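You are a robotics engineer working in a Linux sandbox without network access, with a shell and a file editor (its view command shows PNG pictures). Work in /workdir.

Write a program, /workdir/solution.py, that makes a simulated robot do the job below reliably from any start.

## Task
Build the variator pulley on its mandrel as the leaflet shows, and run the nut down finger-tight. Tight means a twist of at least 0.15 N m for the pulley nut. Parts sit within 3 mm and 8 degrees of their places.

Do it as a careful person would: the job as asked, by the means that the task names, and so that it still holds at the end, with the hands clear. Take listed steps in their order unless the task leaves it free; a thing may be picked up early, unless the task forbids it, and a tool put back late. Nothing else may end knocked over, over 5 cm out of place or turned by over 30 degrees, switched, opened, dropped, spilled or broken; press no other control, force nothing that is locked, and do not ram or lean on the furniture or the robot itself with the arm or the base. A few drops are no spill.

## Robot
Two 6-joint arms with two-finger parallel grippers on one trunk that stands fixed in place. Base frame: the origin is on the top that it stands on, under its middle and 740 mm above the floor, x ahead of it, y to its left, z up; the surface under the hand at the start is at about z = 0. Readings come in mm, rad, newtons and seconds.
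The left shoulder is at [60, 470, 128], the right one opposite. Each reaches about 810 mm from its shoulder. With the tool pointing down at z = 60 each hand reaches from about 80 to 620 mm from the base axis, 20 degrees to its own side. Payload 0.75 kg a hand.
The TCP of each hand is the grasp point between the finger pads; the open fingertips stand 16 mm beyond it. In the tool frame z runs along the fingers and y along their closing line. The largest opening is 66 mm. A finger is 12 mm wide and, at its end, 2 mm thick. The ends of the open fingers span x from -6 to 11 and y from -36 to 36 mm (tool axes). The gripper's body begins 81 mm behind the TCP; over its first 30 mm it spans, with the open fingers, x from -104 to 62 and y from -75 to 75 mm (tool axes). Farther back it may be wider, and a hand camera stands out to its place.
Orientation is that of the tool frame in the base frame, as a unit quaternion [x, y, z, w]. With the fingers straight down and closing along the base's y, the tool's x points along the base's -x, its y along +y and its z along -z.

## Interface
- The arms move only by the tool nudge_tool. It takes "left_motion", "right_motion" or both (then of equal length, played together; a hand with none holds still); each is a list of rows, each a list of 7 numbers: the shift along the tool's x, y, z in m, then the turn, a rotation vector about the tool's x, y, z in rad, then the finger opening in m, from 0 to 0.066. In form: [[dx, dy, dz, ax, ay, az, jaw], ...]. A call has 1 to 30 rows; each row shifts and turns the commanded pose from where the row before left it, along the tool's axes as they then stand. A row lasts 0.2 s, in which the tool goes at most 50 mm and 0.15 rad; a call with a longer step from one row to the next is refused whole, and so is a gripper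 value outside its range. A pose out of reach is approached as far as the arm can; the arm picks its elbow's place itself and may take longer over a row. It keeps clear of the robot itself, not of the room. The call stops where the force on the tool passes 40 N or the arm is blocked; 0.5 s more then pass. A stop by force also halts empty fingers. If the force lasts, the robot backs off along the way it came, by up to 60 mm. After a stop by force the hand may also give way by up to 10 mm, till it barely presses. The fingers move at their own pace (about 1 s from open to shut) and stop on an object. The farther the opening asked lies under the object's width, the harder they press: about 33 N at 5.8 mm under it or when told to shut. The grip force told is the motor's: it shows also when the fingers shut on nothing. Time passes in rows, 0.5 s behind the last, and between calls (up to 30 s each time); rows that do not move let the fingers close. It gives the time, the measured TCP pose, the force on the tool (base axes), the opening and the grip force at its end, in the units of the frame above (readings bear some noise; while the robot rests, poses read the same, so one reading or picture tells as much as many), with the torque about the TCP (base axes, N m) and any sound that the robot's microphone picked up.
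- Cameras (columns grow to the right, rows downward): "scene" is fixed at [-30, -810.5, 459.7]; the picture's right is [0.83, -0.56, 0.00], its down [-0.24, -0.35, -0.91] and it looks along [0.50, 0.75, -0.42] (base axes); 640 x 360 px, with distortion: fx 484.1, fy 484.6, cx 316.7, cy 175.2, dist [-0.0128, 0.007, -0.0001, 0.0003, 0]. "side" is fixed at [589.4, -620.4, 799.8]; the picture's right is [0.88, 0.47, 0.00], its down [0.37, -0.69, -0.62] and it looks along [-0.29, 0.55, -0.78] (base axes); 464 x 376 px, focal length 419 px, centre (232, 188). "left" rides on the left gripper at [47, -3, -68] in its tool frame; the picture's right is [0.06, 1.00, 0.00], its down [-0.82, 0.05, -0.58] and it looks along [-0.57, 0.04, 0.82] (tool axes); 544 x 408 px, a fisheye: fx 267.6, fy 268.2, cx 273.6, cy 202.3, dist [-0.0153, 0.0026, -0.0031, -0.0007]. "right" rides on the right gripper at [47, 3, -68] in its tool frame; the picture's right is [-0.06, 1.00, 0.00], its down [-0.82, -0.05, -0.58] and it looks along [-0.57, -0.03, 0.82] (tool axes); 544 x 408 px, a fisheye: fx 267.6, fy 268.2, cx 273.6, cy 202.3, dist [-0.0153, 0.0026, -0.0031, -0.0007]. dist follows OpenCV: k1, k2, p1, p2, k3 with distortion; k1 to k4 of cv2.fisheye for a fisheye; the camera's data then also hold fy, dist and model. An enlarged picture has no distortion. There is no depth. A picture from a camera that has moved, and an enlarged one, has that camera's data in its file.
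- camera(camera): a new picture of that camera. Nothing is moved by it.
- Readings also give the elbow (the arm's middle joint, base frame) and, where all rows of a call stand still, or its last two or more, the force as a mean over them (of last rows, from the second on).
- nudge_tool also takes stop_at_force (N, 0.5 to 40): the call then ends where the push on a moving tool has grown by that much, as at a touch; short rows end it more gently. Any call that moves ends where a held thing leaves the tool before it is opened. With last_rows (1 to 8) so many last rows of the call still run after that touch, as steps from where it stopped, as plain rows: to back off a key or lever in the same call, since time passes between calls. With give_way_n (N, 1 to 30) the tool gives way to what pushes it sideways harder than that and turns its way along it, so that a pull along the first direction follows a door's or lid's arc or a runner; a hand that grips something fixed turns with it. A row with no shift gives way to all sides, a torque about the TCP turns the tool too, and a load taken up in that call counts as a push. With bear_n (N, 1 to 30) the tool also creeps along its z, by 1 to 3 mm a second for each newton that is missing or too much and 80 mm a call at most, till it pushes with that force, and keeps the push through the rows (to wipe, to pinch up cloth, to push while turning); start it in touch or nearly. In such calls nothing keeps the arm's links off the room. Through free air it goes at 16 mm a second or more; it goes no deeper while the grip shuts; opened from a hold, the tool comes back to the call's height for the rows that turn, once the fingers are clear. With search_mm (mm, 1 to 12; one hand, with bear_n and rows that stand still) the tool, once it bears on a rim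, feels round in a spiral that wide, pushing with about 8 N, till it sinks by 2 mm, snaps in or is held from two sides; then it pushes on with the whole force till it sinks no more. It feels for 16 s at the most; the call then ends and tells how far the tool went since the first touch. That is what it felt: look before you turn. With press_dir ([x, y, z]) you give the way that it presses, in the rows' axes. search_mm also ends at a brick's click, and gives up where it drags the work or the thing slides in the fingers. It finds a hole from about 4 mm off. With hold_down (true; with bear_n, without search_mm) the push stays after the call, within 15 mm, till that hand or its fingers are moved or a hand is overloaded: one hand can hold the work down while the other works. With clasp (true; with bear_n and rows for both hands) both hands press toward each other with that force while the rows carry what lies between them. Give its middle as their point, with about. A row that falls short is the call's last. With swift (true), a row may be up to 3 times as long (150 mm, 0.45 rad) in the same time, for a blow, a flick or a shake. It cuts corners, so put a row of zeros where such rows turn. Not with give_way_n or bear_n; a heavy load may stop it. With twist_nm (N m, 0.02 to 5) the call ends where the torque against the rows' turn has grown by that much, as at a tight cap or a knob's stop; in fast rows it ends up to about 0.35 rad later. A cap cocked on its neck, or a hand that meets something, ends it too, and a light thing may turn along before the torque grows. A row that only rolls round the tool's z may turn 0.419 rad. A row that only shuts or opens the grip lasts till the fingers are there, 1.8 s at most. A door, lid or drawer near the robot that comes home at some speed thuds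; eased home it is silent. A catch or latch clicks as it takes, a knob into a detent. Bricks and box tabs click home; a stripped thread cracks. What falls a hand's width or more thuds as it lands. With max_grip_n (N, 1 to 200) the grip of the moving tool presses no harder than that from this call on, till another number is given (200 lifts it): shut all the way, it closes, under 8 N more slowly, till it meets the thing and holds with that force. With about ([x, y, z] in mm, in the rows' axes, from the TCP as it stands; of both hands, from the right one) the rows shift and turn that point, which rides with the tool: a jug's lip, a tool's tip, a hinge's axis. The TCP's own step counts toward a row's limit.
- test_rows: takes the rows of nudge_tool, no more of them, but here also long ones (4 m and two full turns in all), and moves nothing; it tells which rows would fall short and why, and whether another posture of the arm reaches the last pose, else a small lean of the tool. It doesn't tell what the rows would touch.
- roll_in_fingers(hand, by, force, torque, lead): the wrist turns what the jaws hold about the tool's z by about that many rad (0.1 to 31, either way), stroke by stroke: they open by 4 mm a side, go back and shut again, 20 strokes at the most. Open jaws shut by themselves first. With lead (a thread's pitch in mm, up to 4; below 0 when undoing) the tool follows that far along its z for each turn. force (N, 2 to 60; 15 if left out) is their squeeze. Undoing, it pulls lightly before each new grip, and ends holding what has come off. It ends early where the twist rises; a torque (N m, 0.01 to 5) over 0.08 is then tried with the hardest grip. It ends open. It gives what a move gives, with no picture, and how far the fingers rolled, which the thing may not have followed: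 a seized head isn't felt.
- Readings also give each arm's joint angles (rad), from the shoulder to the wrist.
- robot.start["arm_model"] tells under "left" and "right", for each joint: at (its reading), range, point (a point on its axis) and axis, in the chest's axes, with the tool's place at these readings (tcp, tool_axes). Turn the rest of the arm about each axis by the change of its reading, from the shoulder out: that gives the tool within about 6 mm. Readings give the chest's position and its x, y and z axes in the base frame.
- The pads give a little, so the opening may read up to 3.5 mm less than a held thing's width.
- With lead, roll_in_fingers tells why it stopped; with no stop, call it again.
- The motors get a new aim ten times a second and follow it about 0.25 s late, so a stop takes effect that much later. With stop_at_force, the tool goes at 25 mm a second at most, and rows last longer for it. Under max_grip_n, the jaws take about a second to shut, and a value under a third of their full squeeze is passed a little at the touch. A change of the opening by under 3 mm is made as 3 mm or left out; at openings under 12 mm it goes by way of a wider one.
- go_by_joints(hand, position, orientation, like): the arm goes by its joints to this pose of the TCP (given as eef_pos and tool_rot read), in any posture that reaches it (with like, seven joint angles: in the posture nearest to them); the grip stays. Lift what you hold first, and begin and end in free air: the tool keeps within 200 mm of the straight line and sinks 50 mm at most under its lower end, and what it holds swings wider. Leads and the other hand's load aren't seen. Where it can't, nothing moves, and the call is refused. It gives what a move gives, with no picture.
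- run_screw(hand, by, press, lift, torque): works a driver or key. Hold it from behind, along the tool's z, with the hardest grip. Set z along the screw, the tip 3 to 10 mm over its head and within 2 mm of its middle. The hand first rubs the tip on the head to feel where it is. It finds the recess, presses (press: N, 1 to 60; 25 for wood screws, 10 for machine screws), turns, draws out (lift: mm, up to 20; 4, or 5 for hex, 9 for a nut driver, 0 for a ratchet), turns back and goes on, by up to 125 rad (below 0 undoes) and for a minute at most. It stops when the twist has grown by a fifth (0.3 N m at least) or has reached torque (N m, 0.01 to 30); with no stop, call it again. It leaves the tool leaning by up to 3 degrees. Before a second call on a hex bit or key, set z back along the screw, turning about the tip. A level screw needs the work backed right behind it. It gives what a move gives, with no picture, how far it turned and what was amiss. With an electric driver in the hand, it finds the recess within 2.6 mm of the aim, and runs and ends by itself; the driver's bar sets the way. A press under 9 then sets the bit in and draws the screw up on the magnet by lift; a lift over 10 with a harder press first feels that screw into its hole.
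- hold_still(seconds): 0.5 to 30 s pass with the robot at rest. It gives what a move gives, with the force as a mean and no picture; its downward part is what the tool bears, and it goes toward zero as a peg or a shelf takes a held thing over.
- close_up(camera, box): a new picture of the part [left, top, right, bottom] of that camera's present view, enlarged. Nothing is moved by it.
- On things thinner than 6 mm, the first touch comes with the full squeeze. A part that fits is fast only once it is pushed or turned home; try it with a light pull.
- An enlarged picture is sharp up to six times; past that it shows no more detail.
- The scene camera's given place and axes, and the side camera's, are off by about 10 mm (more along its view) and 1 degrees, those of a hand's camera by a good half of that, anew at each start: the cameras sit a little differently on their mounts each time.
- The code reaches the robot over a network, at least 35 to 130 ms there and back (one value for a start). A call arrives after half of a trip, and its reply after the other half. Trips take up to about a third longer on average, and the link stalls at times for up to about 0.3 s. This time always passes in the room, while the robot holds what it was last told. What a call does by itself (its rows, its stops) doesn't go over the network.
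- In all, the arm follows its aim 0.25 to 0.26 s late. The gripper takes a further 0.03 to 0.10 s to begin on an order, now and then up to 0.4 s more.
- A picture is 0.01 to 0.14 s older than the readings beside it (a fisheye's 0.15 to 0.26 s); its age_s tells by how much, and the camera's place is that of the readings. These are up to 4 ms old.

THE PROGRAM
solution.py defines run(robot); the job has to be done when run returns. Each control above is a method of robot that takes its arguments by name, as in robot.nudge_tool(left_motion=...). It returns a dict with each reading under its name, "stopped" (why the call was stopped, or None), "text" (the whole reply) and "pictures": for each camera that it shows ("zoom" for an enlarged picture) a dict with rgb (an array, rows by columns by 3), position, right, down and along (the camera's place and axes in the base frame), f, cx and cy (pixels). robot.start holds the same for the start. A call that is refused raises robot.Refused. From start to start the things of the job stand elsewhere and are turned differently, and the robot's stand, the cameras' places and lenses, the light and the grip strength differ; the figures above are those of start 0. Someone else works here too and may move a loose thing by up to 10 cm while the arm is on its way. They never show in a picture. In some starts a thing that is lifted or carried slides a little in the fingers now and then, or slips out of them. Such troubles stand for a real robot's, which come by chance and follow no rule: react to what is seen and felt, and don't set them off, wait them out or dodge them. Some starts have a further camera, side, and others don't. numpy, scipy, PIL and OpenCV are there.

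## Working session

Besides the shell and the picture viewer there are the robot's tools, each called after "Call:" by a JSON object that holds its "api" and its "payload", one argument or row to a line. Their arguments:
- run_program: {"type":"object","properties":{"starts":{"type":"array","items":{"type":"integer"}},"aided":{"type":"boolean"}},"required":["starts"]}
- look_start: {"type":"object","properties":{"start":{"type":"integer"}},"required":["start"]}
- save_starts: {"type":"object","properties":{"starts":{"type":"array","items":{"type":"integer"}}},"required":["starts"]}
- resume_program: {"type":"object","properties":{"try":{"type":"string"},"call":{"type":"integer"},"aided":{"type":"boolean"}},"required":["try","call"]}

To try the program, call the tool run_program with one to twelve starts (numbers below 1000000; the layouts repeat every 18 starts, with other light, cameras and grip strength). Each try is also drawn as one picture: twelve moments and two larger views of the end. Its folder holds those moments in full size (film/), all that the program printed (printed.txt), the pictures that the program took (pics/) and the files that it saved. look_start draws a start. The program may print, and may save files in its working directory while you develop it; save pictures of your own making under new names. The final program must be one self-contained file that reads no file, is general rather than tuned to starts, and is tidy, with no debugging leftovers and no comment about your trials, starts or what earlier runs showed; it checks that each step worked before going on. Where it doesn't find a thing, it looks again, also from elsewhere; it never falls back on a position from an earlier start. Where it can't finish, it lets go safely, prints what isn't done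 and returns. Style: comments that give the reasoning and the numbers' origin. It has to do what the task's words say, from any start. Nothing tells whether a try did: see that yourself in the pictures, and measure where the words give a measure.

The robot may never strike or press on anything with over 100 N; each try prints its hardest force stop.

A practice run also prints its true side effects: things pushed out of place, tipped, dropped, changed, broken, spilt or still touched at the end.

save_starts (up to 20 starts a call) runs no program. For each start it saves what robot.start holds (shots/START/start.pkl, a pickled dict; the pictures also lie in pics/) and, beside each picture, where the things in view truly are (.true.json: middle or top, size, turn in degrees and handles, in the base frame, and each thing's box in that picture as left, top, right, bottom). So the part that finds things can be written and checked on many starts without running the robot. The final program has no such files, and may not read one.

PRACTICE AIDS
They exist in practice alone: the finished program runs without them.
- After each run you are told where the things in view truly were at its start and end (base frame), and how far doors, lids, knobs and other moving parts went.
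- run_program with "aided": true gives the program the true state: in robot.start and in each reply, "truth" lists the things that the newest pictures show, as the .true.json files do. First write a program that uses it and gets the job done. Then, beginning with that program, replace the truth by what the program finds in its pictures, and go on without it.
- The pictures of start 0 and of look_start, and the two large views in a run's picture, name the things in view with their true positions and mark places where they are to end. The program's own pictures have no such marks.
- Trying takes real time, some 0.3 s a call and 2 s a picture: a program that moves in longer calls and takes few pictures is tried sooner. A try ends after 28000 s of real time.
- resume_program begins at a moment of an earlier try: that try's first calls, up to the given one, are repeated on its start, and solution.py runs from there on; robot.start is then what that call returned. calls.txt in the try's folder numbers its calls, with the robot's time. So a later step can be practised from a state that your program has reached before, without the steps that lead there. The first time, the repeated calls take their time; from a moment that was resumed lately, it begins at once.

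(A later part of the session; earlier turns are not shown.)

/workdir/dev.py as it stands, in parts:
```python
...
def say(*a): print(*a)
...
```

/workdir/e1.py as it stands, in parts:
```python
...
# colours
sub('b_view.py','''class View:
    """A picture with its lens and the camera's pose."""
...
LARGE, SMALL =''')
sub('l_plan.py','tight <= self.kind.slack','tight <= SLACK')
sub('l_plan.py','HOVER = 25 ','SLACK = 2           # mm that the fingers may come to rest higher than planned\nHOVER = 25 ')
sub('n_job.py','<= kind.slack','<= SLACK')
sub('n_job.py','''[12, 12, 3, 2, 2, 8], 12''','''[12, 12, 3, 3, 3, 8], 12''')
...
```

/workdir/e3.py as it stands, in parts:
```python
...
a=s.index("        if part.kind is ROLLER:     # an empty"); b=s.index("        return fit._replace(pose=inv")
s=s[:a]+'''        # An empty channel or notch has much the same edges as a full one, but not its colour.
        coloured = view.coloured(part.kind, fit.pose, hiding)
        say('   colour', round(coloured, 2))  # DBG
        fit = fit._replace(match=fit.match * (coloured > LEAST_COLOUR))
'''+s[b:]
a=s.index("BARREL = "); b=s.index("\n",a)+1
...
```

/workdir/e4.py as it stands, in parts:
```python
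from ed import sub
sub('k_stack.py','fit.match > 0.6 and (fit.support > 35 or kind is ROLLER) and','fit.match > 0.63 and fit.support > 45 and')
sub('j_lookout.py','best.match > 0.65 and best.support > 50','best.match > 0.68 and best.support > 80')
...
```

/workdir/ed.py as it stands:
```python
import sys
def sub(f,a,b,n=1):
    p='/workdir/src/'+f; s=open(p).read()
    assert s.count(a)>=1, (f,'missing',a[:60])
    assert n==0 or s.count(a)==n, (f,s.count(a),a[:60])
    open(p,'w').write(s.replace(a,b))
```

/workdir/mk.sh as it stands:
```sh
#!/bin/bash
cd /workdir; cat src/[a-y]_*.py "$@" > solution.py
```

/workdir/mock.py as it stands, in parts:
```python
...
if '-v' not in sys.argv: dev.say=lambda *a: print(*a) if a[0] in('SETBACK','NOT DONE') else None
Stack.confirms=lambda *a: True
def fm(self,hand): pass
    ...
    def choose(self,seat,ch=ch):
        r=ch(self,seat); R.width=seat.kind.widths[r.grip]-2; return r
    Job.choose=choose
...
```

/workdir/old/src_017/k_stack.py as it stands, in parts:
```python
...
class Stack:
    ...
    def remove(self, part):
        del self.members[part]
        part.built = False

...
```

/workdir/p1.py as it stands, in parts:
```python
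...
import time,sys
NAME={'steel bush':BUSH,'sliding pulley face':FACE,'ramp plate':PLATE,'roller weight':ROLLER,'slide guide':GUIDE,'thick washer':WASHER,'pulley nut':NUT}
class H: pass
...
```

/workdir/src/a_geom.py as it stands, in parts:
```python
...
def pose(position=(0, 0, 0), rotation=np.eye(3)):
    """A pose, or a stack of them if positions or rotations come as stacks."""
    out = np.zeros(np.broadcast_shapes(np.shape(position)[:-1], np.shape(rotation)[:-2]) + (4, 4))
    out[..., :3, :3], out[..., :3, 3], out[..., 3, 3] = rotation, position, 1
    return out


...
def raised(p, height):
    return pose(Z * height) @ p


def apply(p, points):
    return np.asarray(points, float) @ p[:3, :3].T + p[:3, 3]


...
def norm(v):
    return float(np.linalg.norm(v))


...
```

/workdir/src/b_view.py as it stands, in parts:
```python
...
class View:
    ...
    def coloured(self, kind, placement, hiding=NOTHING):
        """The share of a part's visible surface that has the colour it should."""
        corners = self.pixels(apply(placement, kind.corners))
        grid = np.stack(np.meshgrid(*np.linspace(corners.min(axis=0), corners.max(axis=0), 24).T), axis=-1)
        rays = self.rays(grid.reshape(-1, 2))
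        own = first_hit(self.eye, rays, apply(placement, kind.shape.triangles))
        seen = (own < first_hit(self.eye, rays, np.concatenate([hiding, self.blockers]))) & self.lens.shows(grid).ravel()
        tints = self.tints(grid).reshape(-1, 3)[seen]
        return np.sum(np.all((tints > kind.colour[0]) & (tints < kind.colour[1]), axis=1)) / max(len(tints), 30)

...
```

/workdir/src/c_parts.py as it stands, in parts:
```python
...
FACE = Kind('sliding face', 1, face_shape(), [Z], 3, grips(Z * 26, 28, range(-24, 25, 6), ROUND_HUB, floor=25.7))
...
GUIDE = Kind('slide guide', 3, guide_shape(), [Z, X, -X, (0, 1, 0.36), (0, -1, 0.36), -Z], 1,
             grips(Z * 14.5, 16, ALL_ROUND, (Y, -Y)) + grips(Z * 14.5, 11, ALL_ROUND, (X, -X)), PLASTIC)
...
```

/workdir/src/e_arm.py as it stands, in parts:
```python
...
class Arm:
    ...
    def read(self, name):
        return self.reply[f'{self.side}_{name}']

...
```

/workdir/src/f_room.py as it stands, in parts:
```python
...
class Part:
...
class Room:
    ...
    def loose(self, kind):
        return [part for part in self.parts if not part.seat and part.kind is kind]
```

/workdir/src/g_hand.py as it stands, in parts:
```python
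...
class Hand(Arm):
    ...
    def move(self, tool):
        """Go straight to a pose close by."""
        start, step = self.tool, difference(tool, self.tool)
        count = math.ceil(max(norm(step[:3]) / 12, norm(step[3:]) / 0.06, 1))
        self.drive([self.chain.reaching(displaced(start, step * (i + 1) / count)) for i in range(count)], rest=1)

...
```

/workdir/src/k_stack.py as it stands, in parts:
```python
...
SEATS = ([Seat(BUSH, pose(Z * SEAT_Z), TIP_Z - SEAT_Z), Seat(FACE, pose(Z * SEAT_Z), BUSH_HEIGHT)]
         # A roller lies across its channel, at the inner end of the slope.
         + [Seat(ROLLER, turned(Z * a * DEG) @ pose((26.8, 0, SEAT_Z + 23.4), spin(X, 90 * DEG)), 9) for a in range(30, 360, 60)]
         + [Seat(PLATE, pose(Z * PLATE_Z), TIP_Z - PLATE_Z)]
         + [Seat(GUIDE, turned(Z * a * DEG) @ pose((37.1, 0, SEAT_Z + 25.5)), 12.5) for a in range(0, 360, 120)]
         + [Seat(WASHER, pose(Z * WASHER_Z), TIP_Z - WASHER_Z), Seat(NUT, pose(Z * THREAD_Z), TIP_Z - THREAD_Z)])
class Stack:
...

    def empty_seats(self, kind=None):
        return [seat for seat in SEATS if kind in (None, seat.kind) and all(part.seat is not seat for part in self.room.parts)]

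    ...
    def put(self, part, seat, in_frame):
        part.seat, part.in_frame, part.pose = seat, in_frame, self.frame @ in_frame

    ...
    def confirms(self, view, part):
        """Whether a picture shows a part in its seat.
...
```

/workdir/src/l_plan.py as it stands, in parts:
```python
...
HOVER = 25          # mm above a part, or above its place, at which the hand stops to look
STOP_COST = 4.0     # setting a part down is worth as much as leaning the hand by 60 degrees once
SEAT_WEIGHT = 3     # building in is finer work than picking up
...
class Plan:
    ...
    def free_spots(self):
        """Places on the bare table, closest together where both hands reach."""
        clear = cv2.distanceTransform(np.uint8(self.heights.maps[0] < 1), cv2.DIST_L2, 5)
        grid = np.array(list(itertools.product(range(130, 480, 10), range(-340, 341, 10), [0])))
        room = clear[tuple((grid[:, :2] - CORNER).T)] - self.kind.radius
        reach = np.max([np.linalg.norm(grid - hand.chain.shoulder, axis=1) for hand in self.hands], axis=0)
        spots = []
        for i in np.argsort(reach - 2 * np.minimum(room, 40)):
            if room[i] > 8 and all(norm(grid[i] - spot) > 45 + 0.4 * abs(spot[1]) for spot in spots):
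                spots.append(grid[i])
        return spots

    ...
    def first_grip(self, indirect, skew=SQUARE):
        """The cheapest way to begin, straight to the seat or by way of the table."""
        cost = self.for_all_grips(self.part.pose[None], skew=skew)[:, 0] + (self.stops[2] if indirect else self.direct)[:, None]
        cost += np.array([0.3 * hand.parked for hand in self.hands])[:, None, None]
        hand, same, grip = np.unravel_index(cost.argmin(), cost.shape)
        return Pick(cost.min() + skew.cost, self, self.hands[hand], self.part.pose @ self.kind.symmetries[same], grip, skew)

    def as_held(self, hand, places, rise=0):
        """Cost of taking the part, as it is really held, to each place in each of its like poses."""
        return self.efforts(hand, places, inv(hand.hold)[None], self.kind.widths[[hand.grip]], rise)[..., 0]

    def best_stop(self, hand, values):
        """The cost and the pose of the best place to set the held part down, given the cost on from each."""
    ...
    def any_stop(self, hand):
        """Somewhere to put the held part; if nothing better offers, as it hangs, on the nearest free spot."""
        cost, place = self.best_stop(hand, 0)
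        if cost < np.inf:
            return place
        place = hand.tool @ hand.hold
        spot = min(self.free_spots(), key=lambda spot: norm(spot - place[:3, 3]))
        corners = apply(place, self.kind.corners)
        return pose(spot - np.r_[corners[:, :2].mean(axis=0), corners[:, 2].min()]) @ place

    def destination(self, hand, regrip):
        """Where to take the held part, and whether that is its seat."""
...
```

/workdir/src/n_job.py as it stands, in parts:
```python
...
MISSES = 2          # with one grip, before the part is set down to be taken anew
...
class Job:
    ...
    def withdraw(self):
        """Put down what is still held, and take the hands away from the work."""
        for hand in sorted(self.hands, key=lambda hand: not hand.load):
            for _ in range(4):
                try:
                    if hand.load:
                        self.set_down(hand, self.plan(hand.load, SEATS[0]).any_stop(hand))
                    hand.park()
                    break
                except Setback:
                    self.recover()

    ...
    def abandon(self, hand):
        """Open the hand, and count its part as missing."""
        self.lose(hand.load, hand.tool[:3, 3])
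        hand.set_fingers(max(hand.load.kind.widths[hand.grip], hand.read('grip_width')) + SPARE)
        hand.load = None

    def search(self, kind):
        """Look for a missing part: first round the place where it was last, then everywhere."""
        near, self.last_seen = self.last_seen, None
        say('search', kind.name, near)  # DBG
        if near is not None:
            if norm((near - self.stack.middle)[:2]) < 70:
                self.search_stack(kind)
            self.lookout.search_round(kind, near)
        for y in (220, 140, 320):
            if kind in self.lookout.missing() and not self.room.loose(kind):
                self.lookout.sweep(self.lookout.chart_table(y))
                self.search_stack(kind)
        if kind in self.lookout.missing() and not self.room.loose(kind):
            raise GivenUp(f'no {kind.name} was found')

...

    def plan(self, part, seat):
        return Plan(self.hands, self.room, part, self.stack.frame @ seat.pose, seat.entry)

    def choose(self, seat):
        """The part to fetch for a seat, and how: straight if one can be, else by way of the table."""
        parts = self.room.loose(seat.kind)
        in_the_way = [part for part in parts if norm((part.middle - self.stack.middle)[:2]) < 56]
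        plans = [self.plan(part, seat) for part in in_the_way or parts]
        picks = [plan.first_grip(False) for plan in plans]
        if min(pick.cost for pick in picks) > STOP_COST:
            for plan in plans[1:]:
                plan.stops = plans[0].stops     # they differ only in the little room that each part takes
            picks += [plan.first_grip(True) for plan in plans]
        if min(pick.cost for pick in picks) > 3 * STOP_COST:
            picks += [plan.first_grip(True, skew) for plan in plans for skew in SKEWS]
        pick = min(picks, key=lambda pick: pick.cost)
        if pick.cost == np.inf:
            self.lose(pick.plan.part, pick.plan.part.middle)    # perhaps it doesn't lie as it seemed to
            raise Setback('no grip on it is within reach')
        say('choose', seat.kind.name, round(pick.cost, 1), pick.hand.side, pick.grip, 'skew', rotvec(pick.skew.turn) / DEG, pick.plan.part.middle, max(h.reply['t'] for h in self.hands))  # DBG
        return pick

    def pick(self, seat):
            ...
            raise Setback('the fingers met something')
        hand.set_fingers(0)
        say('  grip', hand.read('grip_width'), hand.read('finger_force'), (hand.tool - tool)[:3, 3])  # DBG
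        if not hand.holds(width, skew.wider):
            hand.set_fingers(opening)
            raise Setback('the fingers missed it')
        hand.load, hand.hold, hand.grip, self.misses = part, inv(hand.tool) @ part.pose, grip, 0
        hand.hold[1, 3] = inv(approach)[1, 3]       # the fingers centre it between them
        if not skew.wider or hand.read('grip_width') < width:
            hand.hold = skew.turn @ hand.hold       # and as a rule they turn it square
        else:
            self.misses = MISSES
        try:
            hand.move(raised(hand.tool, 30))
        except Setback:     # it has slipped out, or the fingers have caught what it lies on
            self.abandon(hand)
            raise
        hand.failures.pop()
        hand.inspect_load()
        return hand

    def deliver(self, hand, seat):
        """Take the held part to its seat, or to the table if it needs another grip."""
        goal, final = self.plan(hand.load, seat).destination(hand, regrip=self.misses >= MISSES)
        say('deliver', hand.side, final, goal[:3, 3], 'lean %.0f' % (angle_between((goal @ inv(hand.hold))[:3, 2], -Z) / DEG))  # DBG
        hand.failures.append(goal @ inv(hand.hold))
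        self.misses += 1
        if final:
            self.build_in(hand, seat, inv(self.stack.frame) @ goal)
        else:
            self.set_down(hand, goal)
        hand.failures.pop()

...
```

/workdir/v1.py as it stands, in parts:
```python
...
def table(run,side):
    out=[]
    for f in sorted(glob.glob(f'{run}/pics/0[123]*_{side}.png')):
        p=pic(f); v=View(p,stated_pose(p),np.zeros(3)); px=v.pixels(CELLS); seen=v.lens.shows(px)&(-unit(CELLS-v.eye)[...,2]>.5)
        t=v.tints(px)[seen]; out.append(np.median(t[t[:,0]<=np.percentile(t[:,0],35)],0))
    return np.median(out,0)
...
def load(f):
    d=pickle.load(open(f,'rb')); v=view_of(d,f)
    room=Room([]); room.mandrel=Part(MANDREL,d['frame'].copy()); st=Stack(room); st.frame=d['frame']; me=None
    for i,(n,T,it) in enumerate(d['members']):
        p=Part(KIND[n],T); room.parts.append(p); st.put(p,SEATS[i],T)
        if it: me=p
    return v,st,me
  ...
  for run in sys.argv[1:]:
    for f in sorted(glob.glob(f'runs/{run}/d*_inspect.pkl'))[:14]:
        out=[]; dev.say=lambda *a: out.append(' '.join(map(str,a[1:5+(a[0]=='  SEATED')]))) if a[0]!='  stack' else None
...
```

```bash
cd /workdir && cp -r src old/src_026 && cat > e.py <<'E'
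from ed import sub
sub('b_view.py','''        tints = self.tints(grid).reshape(-1, 3)[seen]
''','''        # In the hand's shadow, brightness counts against the rest of the picture.
        shade = min(np.median(np.log(self.tone[::8, ::8, 1] ** 2 + 2)) - self.table[2], 0)
        tints = self.tints(grid).reshape(-1, 3)[seen] - Z * shade
''')
E
python e.py; cat > v2.py <<'E'
import sys,dev
from v1 import *
for run in sys.argv[1:]:
    for f in sorted(glob.glob(f'runs/{run}/d*_inspect.pkl'))[:16]:
        d=pickle.load(open(f,'rb'))
        if d['members'][-1][0] not in('ramp plate','slide guide'): continue
        out=[]; dev.say=lambda *a: out.append(' '.join(map(str,a[1:5+(a[0]=='  SEATED')]))) if a[0]!='  stack' else None
        v,st,me=load(f); v.table=d['table']
        ok=st.confirms(v,me); s='%-5s '%ok+' '.join(out); out.clear()
        for e in st.empty_seats(GUIDE):
            p=Part(e.kind,e.pose); st.room.parts.append(p); st.put(p,e,e.pose)
            try: ok=st.confirms(v,p)
            except Setback as x: ok='SB'
            st.room.parts.remove(p)
            s='%-46s | %-5s '%(s,ok)+' '.join(out).replace('slide guide',''); out.clear()
        print(s,flush=True)
E
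OMP_NUM_THREADS=1 python v2.py 026_start{17,28,30,37,39,45}
```

```text
True  1.0 ramp plate 0.68 180 0.3 0.1          | False 0.66  0.6 19 2.2 18.0 | False 0.26  0.0 0 0.9 5.8 | False 0.34  0.0 33 4.4 15.2
True  0.97 slide guide 0.83 104 1.1 0.1        | False 0.0  0.0 0 0.0 0.0 | False 0.53  0.0 0 0.0 0.0
True  1.0 slide guide 0.84 90 0.5 0.5          | False 0.65  0.43 6 2.7 7.2
True  0.99 slide guide 0.86 95 1.6 0.6
True  1.0 ramp plate 0.8 247 0.3 0.2           | False 0.08  0.0 0 2.6 5.9 | False 0.16  0.0 18 1.1 3.9 | False 0.88  0.6 33 4.4 4.0
True  1.0 slide guide 0.86 94 1.0 0.8          | False 0.0  0.0 -3 1.0 13.6 | False 0.23  0.0 28 8.6 22.0
True  0.99 slide guide 0.86 94 1.3 0.4         | False 0.59  0.55 31 6.4 8.6
True  1.0 slide guide 0.86 135 1.0 1.8
True  1.0 ramp plate 0.8 253 0.2 0.2           | False 0.28  0.0 7 1.2 7.6 | False 0.18  0.0 -2 6.7 10.4 | False 0.72  0.59 37 8.8 8.9
True  0.98 slide guide 0.84 102 0.9 0.5        | False 0.0  0.0 0 0.0 0.0 | False 0.0  0.0 9 1.5 2.8
True  0.94 slide guide 0.84 98 0.5 0.7         | False 0.13  0.0 0 0.0 0.0
True  1.0 ramp plate 0.79 246 0.3 0.6          | False 0.17  0.0 25 3.5 15.0 | False 0.52  0.6 24 2.3 15.9 | False 0.57  0.45 12 0.8 2.0
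True  0.97 slide guide 0.85 110 0.3 1.6        | False 0.25  0.0 -8 1.0 2.0 | False 0.0  0.0 0 0.0 0.0
True  1.0 slide guide 0.86 93 0.8 2.0          | False 0.76  0.56 16 2.5 11.1
True  1.0 slide guide 0.85 114 0.8 0.2
True  1.0 ramp plate 0.76 239 0.3 0.2          | False 0.33  0.0 13 2.4 19.1 | False 0.33  0.0 -4 1.8 3.7 | False 0.21  0.0 3 6.5 10.1
True  1.0 slide guide 0.85 122 1.8 2.0         | False 0.28  0.0 16 2.1 4.1 | False 0.26  0.0 33 6.4 22.3
True  1.0 slide guide 0.85 93 1.6 1.3          | False 0.53  0.47 17 1.7 9.7
True  1.0 slide guide 0.83 127 2.2 2.3
True  1.0 ramp plate 0.78 249 0.2 0.2          | False 0.23  0.0 -7 0.4 1.9 | False 0.09  0.0 -6 2.6 6.5 | False 0.67  0.62 35 3.7 13.7
True  0.57 slide guide 0.85 90 1.2 1.9         | False 0.02  0.0 -31 5.1 12.0 | False 0.6  0.57 32 5.3 6.7
```

```bash
cd /workdir && cat > e.py <<'E'
from ed import sub
sub('n_job.py','''        if not skew.wider or hand.read('grip_width') < width:
            hand.hold = skew.turn @ hand.hold       # and as a rule they turn it square
        else:
            self.misses = MISSES
        try:
            hand.move(raised(hand.tool, 30))
        except Setback:     # it has slipped out, or the fingers have caught what it lies on
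            self.abandon(hand)
            raise
''','''        try:
            hand.move(raised(hand.tool, 30))
        except Setback:     # it has slipped out, or the fingers have caught what it lies on
            self.abandon(hand)
            raise
        if not skew.wider or hand.read('grip_width') < width:
            hand.hold = skew.turn @ hand.hold       # and as a rule they turn it square, once it hangs free
        else:
            self.misses = MISSES
''')
sub('l_plan.py','''        """Somewhere to put the held part; if nothing better offers, as it hangs, on the nearest free spot."""
        cost, place = self.best_stop(hand, 0)
        if cost < np.inf:
            return place
        place = hand.tool @ hand.hold
        spot = min(self.free_spots(), key=lambda spot: norm(spot - place[:3, 3]))
        corners = apply(place, self.kind.corners)
        return pose(spot - np.r_[corners[:, :2].mean(axis=0), corners[:, 2].min()]) @ place
''','''        """Somewhere to put the held part; if it can't be stood on a face, then as it hangs."""
        cost, place = self.best_stop(hand, 0)
        if cost < np.inf:
            return place
        place = hand.tool @ hand.hold
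        corners = apply(place, self.kind.corners)
        places = pose(self.free_spots() - np.r_[corners[:, :2].mean(axis=0), corners[:, 2].min()]) @ place
        return places[np.argmin(self.as_held(hand, places)[:, 0].clip(0, 99) + 0.3 * np.arange(len(places)))]
''')
sub('l_plan.py','''        """Places on the bare table, closest together where both hands reach."""''',
'''        """Places on the bare table, the best first; closest together where both hands reach."""''')
sub('l_plan.py','''        reach = np.max([''','''        room[np.linalg.norm(grid - self.room.mandrel.pose[:3, 3], axis=1) < CROWDED] = 0
        reach = np.max([''')
sub('l_plan.py','''STOP_COST = 4.0 ''','''CROWDED = 105       # mm from the mandrel, within which the sliding face may stand in the fingers' way
STOP_COST = 4.0 ''')
sub('n_job.py','''    def plan(self, part, seat):
        return Plan(self.hands, self.room, part, self.stack.frame @ seat.pose, seat.entry)

    def choose(self, seat):
        """The part to fetch for a seat, and how: straight if one can be, else by way of the table."""
        parts = self.room.loose(seat.kind)
        in_the_way = [part for part in parts if norm((part.middle - self.stack.middle)[:2]) < 56]
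        plans = [self.plan(part, seat) for part in in_the_way or parts]
''','''    def plan(self, part):
        seat = self.stack.empty_seats(part.kind)[0]
        return Plan(self.hands, self.room, part, self.stack.frame @ seat.pose, seat.entry)

    def hemmed_in(self, seat):
        """A part beside the mandrel that is easier to move away now than to reach once this seat is filled."""
        for part in self.room.parts if seat.kind is FACE else ():
            if part.kind is not FACE and not part.seat and self.stack.distance(part.middle) < CROWDED:
                self.room.parts.append(Part(seat.kind, self.stack.frame @ seat.pose))
                later = self.plan(part).first_grip(True).cost
                self.room.parts.pop()
                if self.plan(part).first_grip(True).cost < later - 2 * STOP_COST:
                    return [part]
        return []

    def choose(self, seat):
        """The part to fetch for a seat, and how: straight if one can be, else by way of the table."""
        parts = self.room.loose(seat.kind)
        in_the_way = [part for part in parts if self.stack.distance(part.middle) < 56]
        plans = [self.plan(part) for part in in_the_way or self.hemmed_in(seat) or parts]
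''')
sub('n_job.py','''say('choose', seat.kind.name,''','''say('choose', pick.plan.kind.name,''')
sub('n_job.py','''            if norm((near - self.stack.middle)[:2]) < 70:''','''            if self.stack.distance(near) < 70:''')
sub('n_job.py','''self.plan(hand.load, SEATS[0]).any_stop(hand)''','''self.plan(hand.load).any_stop(hand)''')
sub('n_job.py','''        """Take the held part to its seat, or to the table if it needs another grip."""
        goal, final = self.plan(hand.load, seat).destination(hand, regrip=self.misses >= MISSES)
''','''        """Take the held part to its seat, or to the table if it needs another grip or its turn hasn't come."""
        goal, final = self.plan(hand.load).destination(hand, self.misses >= MISSES or hand.load.kind is not seat.kind)
''')
sub('k_stack.py','''    def empty_seats(''','''    def distance(self, point):
        return norm((point - self.middle)[:2])

    def empty_seats(''')
E
python e.py; sed -i 's/^Stack.confirms=lambda \*a: True/Stack.confirms=lambda *a: True; View.coloured=lambda *a: 1.0/; s/R.width=seat.kind.widths/R.width=r.plan.kind.widths/' mock.py; OMP_NUM_THREADS=1 timeout 500 python mock.py 12 0 6 -v | grep "choose\|deliver\|SETB\|calls\|Not\|pulley"
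```

```text
choose steel bush 3.9 left 12 skew [0. 0. 0.] [ 45.  324.   16.5] 6.400000000000002
deliver left True [290.   40.   44.4] lean 28
choose sliding face 0.0 left 67 skew [0. 0. 0.] [169. 254.  19.] 36.39999999999999
deliver left True [290.   40.   44.4] lean 0
choose roller 2.9 right 0 skew [0. 0. 0.] [ 191. -120.   17.] 67.40000000000025
deliver right True [304.6   17.52  67.8 ] lean 15
choose roller 4.5 left 0 skew [0. 0. 0.] [ 223. -120.   17.] 97.10000000000052
deliver left True [316.76  41.4   67.8 ] lean 15
choose roller 3.8 left 0 skew [0. 0. 0.] [ 229. -165.   17.] 128.0000000000008
deliver left True [302.17  63.88  67.8 ] lean 15
choose roller 4.6 right 0 skew [0. 0. 0.] [ 192. -165.   17.] 155.2999999999999
deliver right True [275.4   62.48  67.8 ] lean 15
choose roller 2.8 right 0 skew [0. 0. 0.] [ 199. -210.   17.] 185.59999999999877
deliver right True [263.24  38.6   67.8 ] lean 15
choose roller 2.6 right 0 skew [0. 0. 0.] [ 229. -210.   17.] 213.39999999999776
deliver right True [277.83  16.12  67.8 ] lean 15
choose ramp plate 0.3 left 16 skew [0. 0. 0.] [344.  382.    5.3] 237.69999999999692
deliver left True [290.   40.   77.4] lean 0
choose slide guide 1.0 right 53 skew [0. 0. 0.] [378. -58.  10.] 268.0999999999959
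deliver right True [291.94   2.95  69.9 ] lean 10
choose slide guide 2.9 left 20 skew [0. 0. 0.] [130.  70.  10.] 295.8999999999949
deliver left True [321.11  60.21  69.9 ] lean 20
choose slide guide 14.0 left 27 skew [0. 0. 0.] [367.   57.    5.5] 323.9999999999939
deliver left False [418.66 325.     5.5 ] lean 0
choose slide guide 9.1 left 49 skew [0. 0. 0.] [410.  330.    5.5] 351.8999999999929
deliver left False [350. 170.   0.] lean 50
choose slide guide 0.2 left 54 skew [0. 0. 0.] [350. 170.  10.] 381.7999999999917
deliver left True [256.94  56.84  69.9 ] lean 0
choose washer 1.2 right 1 skew [0. 0. 0.] [ 316.  -244.    17.5] 406.9999999999909
deliver right True [290.  40.  88.] lean 10
choose nut 0.3 left 0 skew [0. 0. 0.] [310. 228.   7.] 433.19999999999
deliver left True [290.   40.   98.2] lean 0
The pulley is built, and the nut is down and tight with about 0.35 N m.
12 calls 472 pics 76 t 711 cpu 59
choose steel bush 4.3 left 8 skew [0. 0. 0.] [361.  151.   16.5] 3.600000000000001
deliver left False [270.   0.   0.] lean 0
choose steel bush 0.3 right 8 skew [0. 0. 0.] [270.    0.   16.5] 22.599999999999977
deliver right True [ 390.  -110.    44.4] lean 0
choose sliding face 0.7 right 47 skew [0. 0. 0.] [159.  35.  19.] 55.900000000000105
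deliver right True [ 390.  -110.    44.4] lean 12
choose roller 1.9 right 0 skew [0. 0. 0.] [ 291. -270.   17.] 91.50000000000041
deliver right True [ 404.6  -132.48   67.8 ] lean 0
choose roller 3.4 right 0 skew [0. 0. 0.] [ 329. -270.   17.] 116.80000000000062
deliver right True [ 416.76 -108.6    67.8 ] lean 15
choose roller 3.3 right 0 skew [0. 0. 0.] [ 291. -315.   17.] 140.40000000000032
deliver right True [402.17 -86.12  67.8 ] lean 15
choose roller 2.9 right 0 skew [0. 0. 0.] [ 329. -315.   17.] 164.89999999999952
deliver right True [375.4  -87.52  67.8 ] lean 15
choose roller 1.8 right 0 skew [0. 0. 0.] [ 291. -360.   17.] 192.39999999999856
deliver right True [ 363.24 -111.4    67.8 ] lean 0
choose roller 2.6 right 0 skew [0. 0. 0.] [ 329. -360.   17.] 220.59999999999752
deliver right True [ 377.83 -133.88   67.8 ] lean 15
choose ramp plate 4.3 left 38 skew [0. 0. 0.] [429.  235.    5.3] 245.99999999999665
deliver left False [230.   0.   0.] lean 0
choose ramp plate 0.3 right 71 skew [0. 0. 0.] [230.    0.    5.3] 270.39999999999577
deliver right True [ 390.  -110.    77.4] lean 0
choose slide guide 0.2 right 54 skew [0. 0. 0.] [ 309. -392.   18.] 302.7999999999946
deliver right True [ 391.94 -147.05   69.9 ] lean 0
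choose slide guide 0.6 right 17 skew [0. 0. 0.] [ 439. -263.   18.] 326.19999999999385
deliver right True [421.11 -89.79  69.9 ] lean 10
choose slide guide 2.8 right 88 skew [0. 0. 0.] [ 330. -139.   20.] 348.39999999999316
deliver right True [356.94 -93.16  69.9 ] lean 20
choose washer 0.0 right 3 skew [0. 0. 0.] [ 417.  -394.    17.5] 372.3999999999924
deliver right True [ 390. -110.   88.] lean 2
choose nut 0.0 right 0 skew [0. 0. 0.] [ 217. -189.    7.] 396.29999999999166
deliver right True [ 390.  -110.    98.2] lean 0
The pulley is built, and the nut is down and tight with about 0.35 N m.
0 calls 467 pics 76 t 673 cpu 49
choose steel bush 0.3 left 8 skew [0. 0. 0.] [325.  234.   16.5] 6.600000000000002
deliver left True [290.   90.   44.4] lean 0
choose sliding face 0.0 left 58 skew [0. 0. 0.] [149. 139.  19.] 34.399999999999984
deliver left True [290.   90.   44.4] lean 0
choose roller 3.6 left 0 skew [0. 0. 0.] [191. -70.  17.] 61.100000000000186
deliver left True [304.6   67.52  67.8 ] lean 15
choose roller 3.7 left 0 skew [0. 0. 0.] [229. -70.  17.] 84.40000000000036
deliver left True [316.76  91.4   67.8 ] lean 15
choose roller 3.2 left 0 skew [0. 0. 0.] [ 229. -115.   17.] 108.00000000000055
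deliver left True [302.17 113.88  67.8 ] lean 15
choose roller 3.6 left 0 skew [0. 0. 0.] [ 191. -115.   17.] 133.70000000000059
deliver left True [275.4  112.48  67.8 ] lean 15
choose roller 2.9 left 0 skew [0. 0. 0.] [ 229. -160.   17.] 157.9999999999998
deliver left True [263.24  88.6   67.8 ] lean 0
choose roller 2.9 right 0 skew [0. 0. 0.] [ 193. -160.   17.] 182.199999999999
deliver right True [277.83  66.12  67.8 ] lean 15
choose ramp plate 0.3 left 71 skew [0. 0. 0.] [399.  389.    5.3] 208.99999999999804
deliver left True [290.   90.   77.4] lean 0
choose slide guide 0.7 left 17 skew [0. 0. 0.] [323. 155.  20.] 242.5999999999968
deliver left True [291.94  52.95  69.9 ] lean 10
choose slide guide 4.6 right 126 skew [0. 0. 0.] [ 225. -195.   18.] 267.0999999999961
deliver right False [230. -10.   0.] lean 0
choose slide guide 0.5 left 90 skew [0. 0. 0.] [230. -10.  10.] 291.1999999999952
deliver left True [321.11 110.21  69.9 ] lean 0
choose slide guide 5.0 right 18 skew [0. 0. 0.] [ 500. -202.   10.] 320.1999999999942
deliver right False [230. -10.   0.] lean 0
choose slide guide 0.5 left 54 skew [0. 0. 0.] [230. -10.  10.] 355.59999999999275
deliver left True [256.94 106.84  69.9 ] lean 0
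choose washer 4.9 right 0 skew [0. 0. 0.] [ 317.  -194.    17.5] 384.9999999999917
deliver right True [290.  90.  88.] lean 16
choose nut 1.4 left 4 skew [0. 0. 0.] [144.  44.   7.] 410.9999999999908
deliver left True [290.   90.   98.2] lean 16
The pulley is built, and the nut is down and tight with about 0.35 N m.
6 calls 471 pics 76 t 693 cpu 49
```

```bash
cd /workdir && for s in 37 39 17 28; do echo == $s; grep -v "creep\|\[k" runs/026_start$s/out.txt | grep -B7 -A5 SETBACK | cut -c1-220; grep tray runs/026_start$s/out.txt; done
```

```text
== 37
  hover 0.85 186 [ 0.69 -0.32  0.43 -0.07 -0.01  0.  ]
  colour 1.0
   sink 0.3 [0.17 0.51 0.06] [0.5, 0.1, 4.2]
  grip 18.4 33.2 [ 0.68  1.02 -0.87]
   firm 0.83 158  moved 0.83 158
  hold 0.83 158 [ 0.06  0.08  0.16  0.07  0.07 -0.04] 18.4
deliver left True [391.56 -60.42  44.4 ] lean 28
SETBACK the left hand fell short
deliver left True [391.56 -60.42  44.4 ] lean 28
  stack 0.84 121 [ 0.02  0.17 -0.24] [-0.09  0.07 -0.  ]
   firm 0.81 148  moved 0.81 148
  hold 0.81 148 [ 0.17  0.06 -0.09 -0.07  0.06  0.04] 18.4
   sink 54.8 [ 0.31 -0.41 55.59] [0.1, -0.8, 1.5]
--
   sink -3.7 [0.31 0.29 0.14] [2.1, 2.7, 10.3]
  stack 0.78 113 [0.64 0.51 1.61] [ 0.19  0.15 -0.24]
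   colour 1.0
  SEATED washer 0.85 129 0.4 0.4 [ 0.12  0.02  0.4  -0.34  0.16  0.  ]
choose nut 4.6 left 0 skew [0. 0. 0.] [504.7  149.02   8.5 ] 855.6
  hover 0.12 -112 [ -3.45 -10.03   7.2   -2.11  -3.57   1.57]
  colour 1.0
SETBACK it is not as it was
search nut [504.7  149.02   8.5 ]
examine [456. 184.   0.] 26 [('nut', 0.8, 162), ('nut', 0.8, 162), ('nut', 0.5, 26)]
choose nut 4.3 left 15 skew [0. 0. 0.] [455.49 183.05   7.1 ] 881.7
  hover 0.74 143 [ 0.19 -0.01  0.06 -1.08  0.61  0.04]
  colour 1.0
tray 0.86 (0.7605277332975477, 321.59073810141246) (0.5997759314811338, 172.00707700525624) [  28.69 -219.49   -2.51] 0.4492424828856164
== 39
   sink -3.0 [-0.57  0.03 -0.34] [-1.4, 1.8, 7.0]
  stack 0.71 127 [-0.63  0.25 -0.31] [ 0.4  -0.48 -0.1 ]
   colour 1.0
  SEATED ramp plate 0.76 239 0.3 0.2 [ 0.22 -0.13 -0.02  0.17 -0.03 -0.65]
choose slide guide 1.0 right 125 skew [0. 0. 0.] [ 491.48 -241.82    9.84] 673.9
  hover 0.33 -13 [ 8.29  4.33 12.6   0.27  0.46  3.91]
  colour 0.0
SETBACK it is not as it was
search slide guide [ 491.48 -241.82    9.84]
examine [ 484. -294.    0.] 20 [('slide guide', 0.8, 116), ('slide guide', 0.79, 116), ('slide guide', 0.66, 85)]
choose slide guide 0.7 right 125 skew [0. 0. 0.] [ 482.32 -294.69   11.93] 696.3
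  hover 0.85 95 [-0.09 -0.62 -0.43 -0.13  1.84  0.12]
  colour 0.97
--
  nut grip 18.1 25.7 [-0.69 -0.76 -1.54]
  turn 240 -120  [ 0.63 -1.85  0.12] 18.1 [9.8, 14.0, 1.2] [-0.14, 0.17, 0.04]
  stack 0.73 84 [ 0.15 -0.    0.12] [-0.39 -0.08  0.07]
   colour 0.99
  NUT 0.81 163 4.04 [ 0.72 -0.07  4.02] [ 0.73 -0.67 -0.09]
   sink 0.5 [ 0.01 -0.69 -6.96] [3.5, 4.6, 1.3]
  nut grip 23.0 25.9 [-0.46 -0.8  -8.  ]
SETBACK the fingers missed it
  stack 0.69 74 [-0.54 -1.03  0.1 ] [ 0.68 -0.64 -0.2 ]
   colour 0.98
  NUT 0.82 169 4.02 [-0.13  0.61  3.65] [ 0.87 -0.77  0.27]
   sink 0.0 [-0.2  0.1 -2.6] [14.9, 22.5, 2.9]
  nut grip 18.1 25.4 [-0.55  0.27 -2.74]
tray 0.9 (0.7549464515720532, 308.44846641611423) (0.5315545086529204, 118.53061229628125) [  24.4  -219.08   -0.01] -1.0291180490347813
== 17
tray 0.87 (0.7217271771743076, 288.5892779253538) (0.48974371571861336, 81.12831900962642) [  27.68 -219.86    0.54] -0.1738358315033266
== 28
tray 0.81 (0.8012949623023728, 360.3628761475307) (0.6263740143092462, 198.98275857782744) [  30.06 -220.19   -0.59] 0.578551869833398
```

```bash
cd /workdir && grep -v "\[k" runs/026_start39/out.txt | sed -n '/choose nut/,$p' | cut -c1-200 | head -150
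```

```text
choose nut 2.5 left 3 skew [0. 0. 0.] [459.55 117.59   7.71] 947.9
  hover 0.76 152 [ 0.52 -0.13 -0.51  1.99  2.82  0.22]
  colour 1.0
   creep 28.0 5.10
   creep 10.4 0.79
   creep 2.3 1.34
   creep 1.5 1.19
   creep -1.4 1.47
   sink 0.0 [-0.82  1.06 -2.04] [-2.7, 3.2, 2.6]
  grip 18.1 25.4 [-0.86  0.95 -2.1 ]
   firm 0.69 100  moved 0.69 100
  hold 0.69 100 [ 0.02  0.19 -0.13  0.38  0.   -0.14] 18.1
deliver left True [389.55 -11.89  98.1 ] lean 16
  stack 0.73 99 [0.22 0.36 0.05] [-0.24 -0.11  0.05]
   firm 0.66 92  moved 0.66 91
  hold 0.66 92 [ 0.02  0.    0.07 -0.24  0.13  0.01] 18.1
   creep 13.5 2.34
   creep 5.0 0.45
   creep 5.3 0.57
   creep 2.0 1.07
   creep -2.7 0.82
   creep 10.4 2.07
   creep 3.2 0.48
   sink 3.9 [-0.11  0.71  2.97] [2.1, -3.8, 3.8]
   sink -1.1 [-0.21 -0.45  0.25] [2.5, -3.7, 6.9]
   sink -3.0 [-0.16 -0.42  0.28] [5.0, -5.8, 11.8]
  stack 0.71 79 [-0.06 -0.28 -0.09] [-0.22 -0.07 -1.14]
   colour 0.98
  SEATED nut 0.82 168 0.8 1.0 [ 0.39 -0.12  0.56 -0.31  0.95  1.28]
  stack 0.76 89 [-0.34  0.48 -0.12] [-0.37 -0.01  0.7 ]
   colour 0.96
  NUT 0.8 156 7.2 [ 0.75 -0.09  7.4 ] [ 0.78 -0.88 -0.68]
   creep 14.2 3.38
   creep 6.1 2.00
   creep -1.3 0.66
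   sink 0.0 [-0.38 -0.86 -4.81] [-11.1, -17.4, -5.4]
  nut grip 18.1 25.9 [-0.97 -0.67 -4.04]
  turn 240 -120  [ 0.59 -2.3   2.96] 18.1 [-12.1, -18.3, -11.4] [0.24, -0.19, 0.06]
  stack 0.74 88 [ 0.09 -0.03  0.03] [-0.4  -0.06 -0.1 ]
   colour 0.98
  NUT 0.81 162 6.57 [ 0.74 -0.09  6.48] [ 0.78 -0.85  0.07]
   creep 21.1 0.39
   creep 10.4 0.26
   creep 3.7 0.79
   sink 2.7 [1.07 0.08 3.77] [1.8, 1.9, 4.1]
   sink 0.0 [ 0.8  -0.54 -4.39] [9.4, 14.5, 0.9]
  nut grip 18.2 25.6 [ 0.7  -0.87 -3.83]
  turn 240 -120  [-0.13 -0.33  2.7 ] 18.1 [6.3, 8.8, 0.7] [0.3, -0.26, 0.03]
  stack 0.76 91 [-0.23  0.07 -0.19] [-0.41 -0.11  0.12]
   colour 0.99
  NUT 0.82 176 5.65 [ 0.78 -0.09  5.74] [ 0.58 -0.95  1.32]
   creep 19.2 0.35
   creep 10.4 0.35
   creep 2.9 1.23
   creep 0.4 1.80
   creep 8.1 1.07
   creep 4.4 1.51
   creep 4.7 0.98
   creep -0.4 0.48
   sink 0.0 [-0.38 -0.23 -1.57] [15.6, 21.2, 2.3]
  nut grip 18.2 25.6 [-0.03 -1.06 -1.57]
  turn 240 -120  [ 0.48 -1.42  2.67] 18.2 [15.5, 20.6, 5.7] [-0.39, 0.06, 0.06]
  stack 0.75 91 [ 0.11  0.03 -0.11] [-0.33 -0.07 -0.34]
   colour 0.99
  NUT 0.81 173 4.9 [ 0.72 -0.03  4.87] [ 0.79 -0.8   0.51]
   creep 23.4 1.16
   creep 11.0 1.35
   creep -0.5 2.49
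   creep 11.5 0.94
   creep 9.6 1.23
   creep 1.7 1.13
   creep 0.9 1.33
   creep 5.8 0.82
   creep 5.8 1.40
   creep 1.0 0.99
   sink 0.0 [-0.65  0.86 -0.21] [2.2, 4.2, -1.7]
  nut grip 18.1 25.7 [-0.69 -0.76 -1.54]
  turn 240 -120  [ 0.63 -1.85  0.12] 18.1 [9.8, 14.0, 1.2] [-0.14, 0.17, 0.04]
  stack 0.73 84 [ 0.15 -0.    0.12] [-0.39 -0.08  0.07]
   colour 0.99
  NUT 0.81 163 4.04 [ 0.72 -0.07  4.02] [ 0.73 -0.67 -0.09]
   creep 20.0 0.55
   creep 5.6 1.41
   creep 2.7 0.85
   creep 1.5 0.47
   sink 0.5 [ 0.01 -0.69 -6.96] [3.5, 4.6, 1.3]
  nut grip 23.0 25.9 [-0.46 -0.8  -8.  ]
SETBACK the fingers missed it
  stack 0.69 74 [-0.54 -1.03  0.1 ] [ 0.68 -0.64 -0.2 ]
   colour 0.98
  NUT 0.82 169 4.02 [-0.13  0.61  3.65] [ 0.87 -0.77  0.27]
   creep 26.4 1.25
   creep 9.0 1.55
   creep 5.9 0.59
   creep -0.1 0.68
   sink 0.0 [-0.2  0.1 -2.6] [14.9, 22.5, 2.9]
  nut grip 18.1 25.4 [-0.55  0.27 -2.74]
  turn 240 -120  [ 0.97 -0.96 -0.16] 18.1 [14.8, 19.7, 4.2] [-0.23, -0.04, 0.05]
  stack 0.69 74 [ 0.01 -0.06 -0.28] [ 0.74 -0.63  0.22]
   colour 0.98
  NUT 0.79 157 2.82 [-0.05  0.61  2.98] [ 0.98 -0.73 -0.3 ]
   creep 16.5 1.08
   creep 6.7 0.14
   creep 4.0 0.47
   sink 3.0 [ 0.4  -0.95  3.21] [3.5, 6.7, 4.3]
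   sink 0.0 [ 0.19 -1.84  0.73] [14.3, 21.9, 3.8]
  nut grip 18.2 25.7 [0.71 0.03 1.28]
  turn 240 -120  [ 0.31  0.06 -0.02] 18.2 [-1.7, -1.7, -12.0] [0.3, -0.28, 0.0]
  stack 0.69 76 [0.09 0.13 0.39] [ 0.71 -0.7   0.07]
   colour 0.98
  NUT 0.83 181 2.15 [-0.07  0.6   2.05] [ 0.87 -0.73  0.15]
   creep 22.2 1.38
   creep 12.0 0.43
   creep 8.2 0.75
   creep 2.4 0.66
   sink 1.4 [-1.03 -0.73 -1.71] [15.9, 21.5, 3.6]
  nut grip 18.1 25.9 [-0.8  -0.07 -1.67]
  turn 240 -121  [ 0.95 -1.21  0.01] 18.1 [5.8, 7.0, -0.3] [0.26, -0.36, 0.06]
  stack 0.69 73 [-0.05 -0.03 -0.18] [ 0.7  -0.68 -0.05]
   colour 0.99
  NUT 0.81 165 1.22 [-0.06  0.56  1.25] [ 0.81 -0.65  0.03]
   creep 19.7 1.12
   creep 8.2 1.27
   creep 3.3 0.65
   sink 2.3 [ 0.12 -0.61  1.42] [15.3, 22.1, 3.3]
   sink 0.0 [ 0.39 -0.36 -0.83] [15.6, 21.6, 4.4]
  nut grip 18.2 26.4 [ 0.38 -0.02 -1.19]
  turn 240 -120  [ 0.78 -0.3  -0.15] 18.2 [-0.7, -1.7, -2.6] [0.29, -0.29, 0.03]
  stack 0.67 69 [-0.24  0.1   0.37] [ 0.78 -0.63 -0.12]
   colour 0.97
  NUT 0.81 163 0.42 [-0.08  0.57  0.39] [ 1.01 -0.72  0.39]
   creep 23.4 0.93
   creep 9.4 1.45
   creep 1.6 0.17
   sink 0.6 [0.2  0.17 0.2 ] [14.8, 21.7, 3.2]
  nut grip 18.1 26.3 [ 0.05 -0.06  0.12]
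  turn 120 120  [1.16 0.33 0.13] 18.1 [-11.2, -16.2, 0.4] [0.22, -0.31, 0.08]
  stack 0.67 70 [-0.01  0.04 -0.3 ] [ 0.76 -0.7  -0.22]
   colour 0.98
  NUT 0.8 168 0.0 [-0.01  0.64  0.19] [ 1.01 -0.9   1.  ]
   creep 20.3 1.50
   creep 8.6 0.87
   creep 1.4 0.92
   creep -0.9 0.69
   sink 0.0 [ 0.64  0.13 -0.48] [15.1, 20.8, 2.9]
  nut grip 18.1 25.9 [-0.13 -0.02 -0.55]
  turn 120 120  [1.45 0.51 0.12] 18.1 [-0.7, -0.9, 0.9] [0.03, -0.03, 0.11]
  stack 0.67 69 [ 0.11 -0.06  0.04] [ 0.74 -0.7   0.07]
   colour 0.98
  NUT 0.83 172 0.0 [-0.08  0.61 -0.43] [ 1.11 -0.88  0.22]
```

```bash
cd /workdir && ./mk.sh x1.py && python -c "import ast;ast.parse(open('solution.py').read())"
```

```text
(no output)
```

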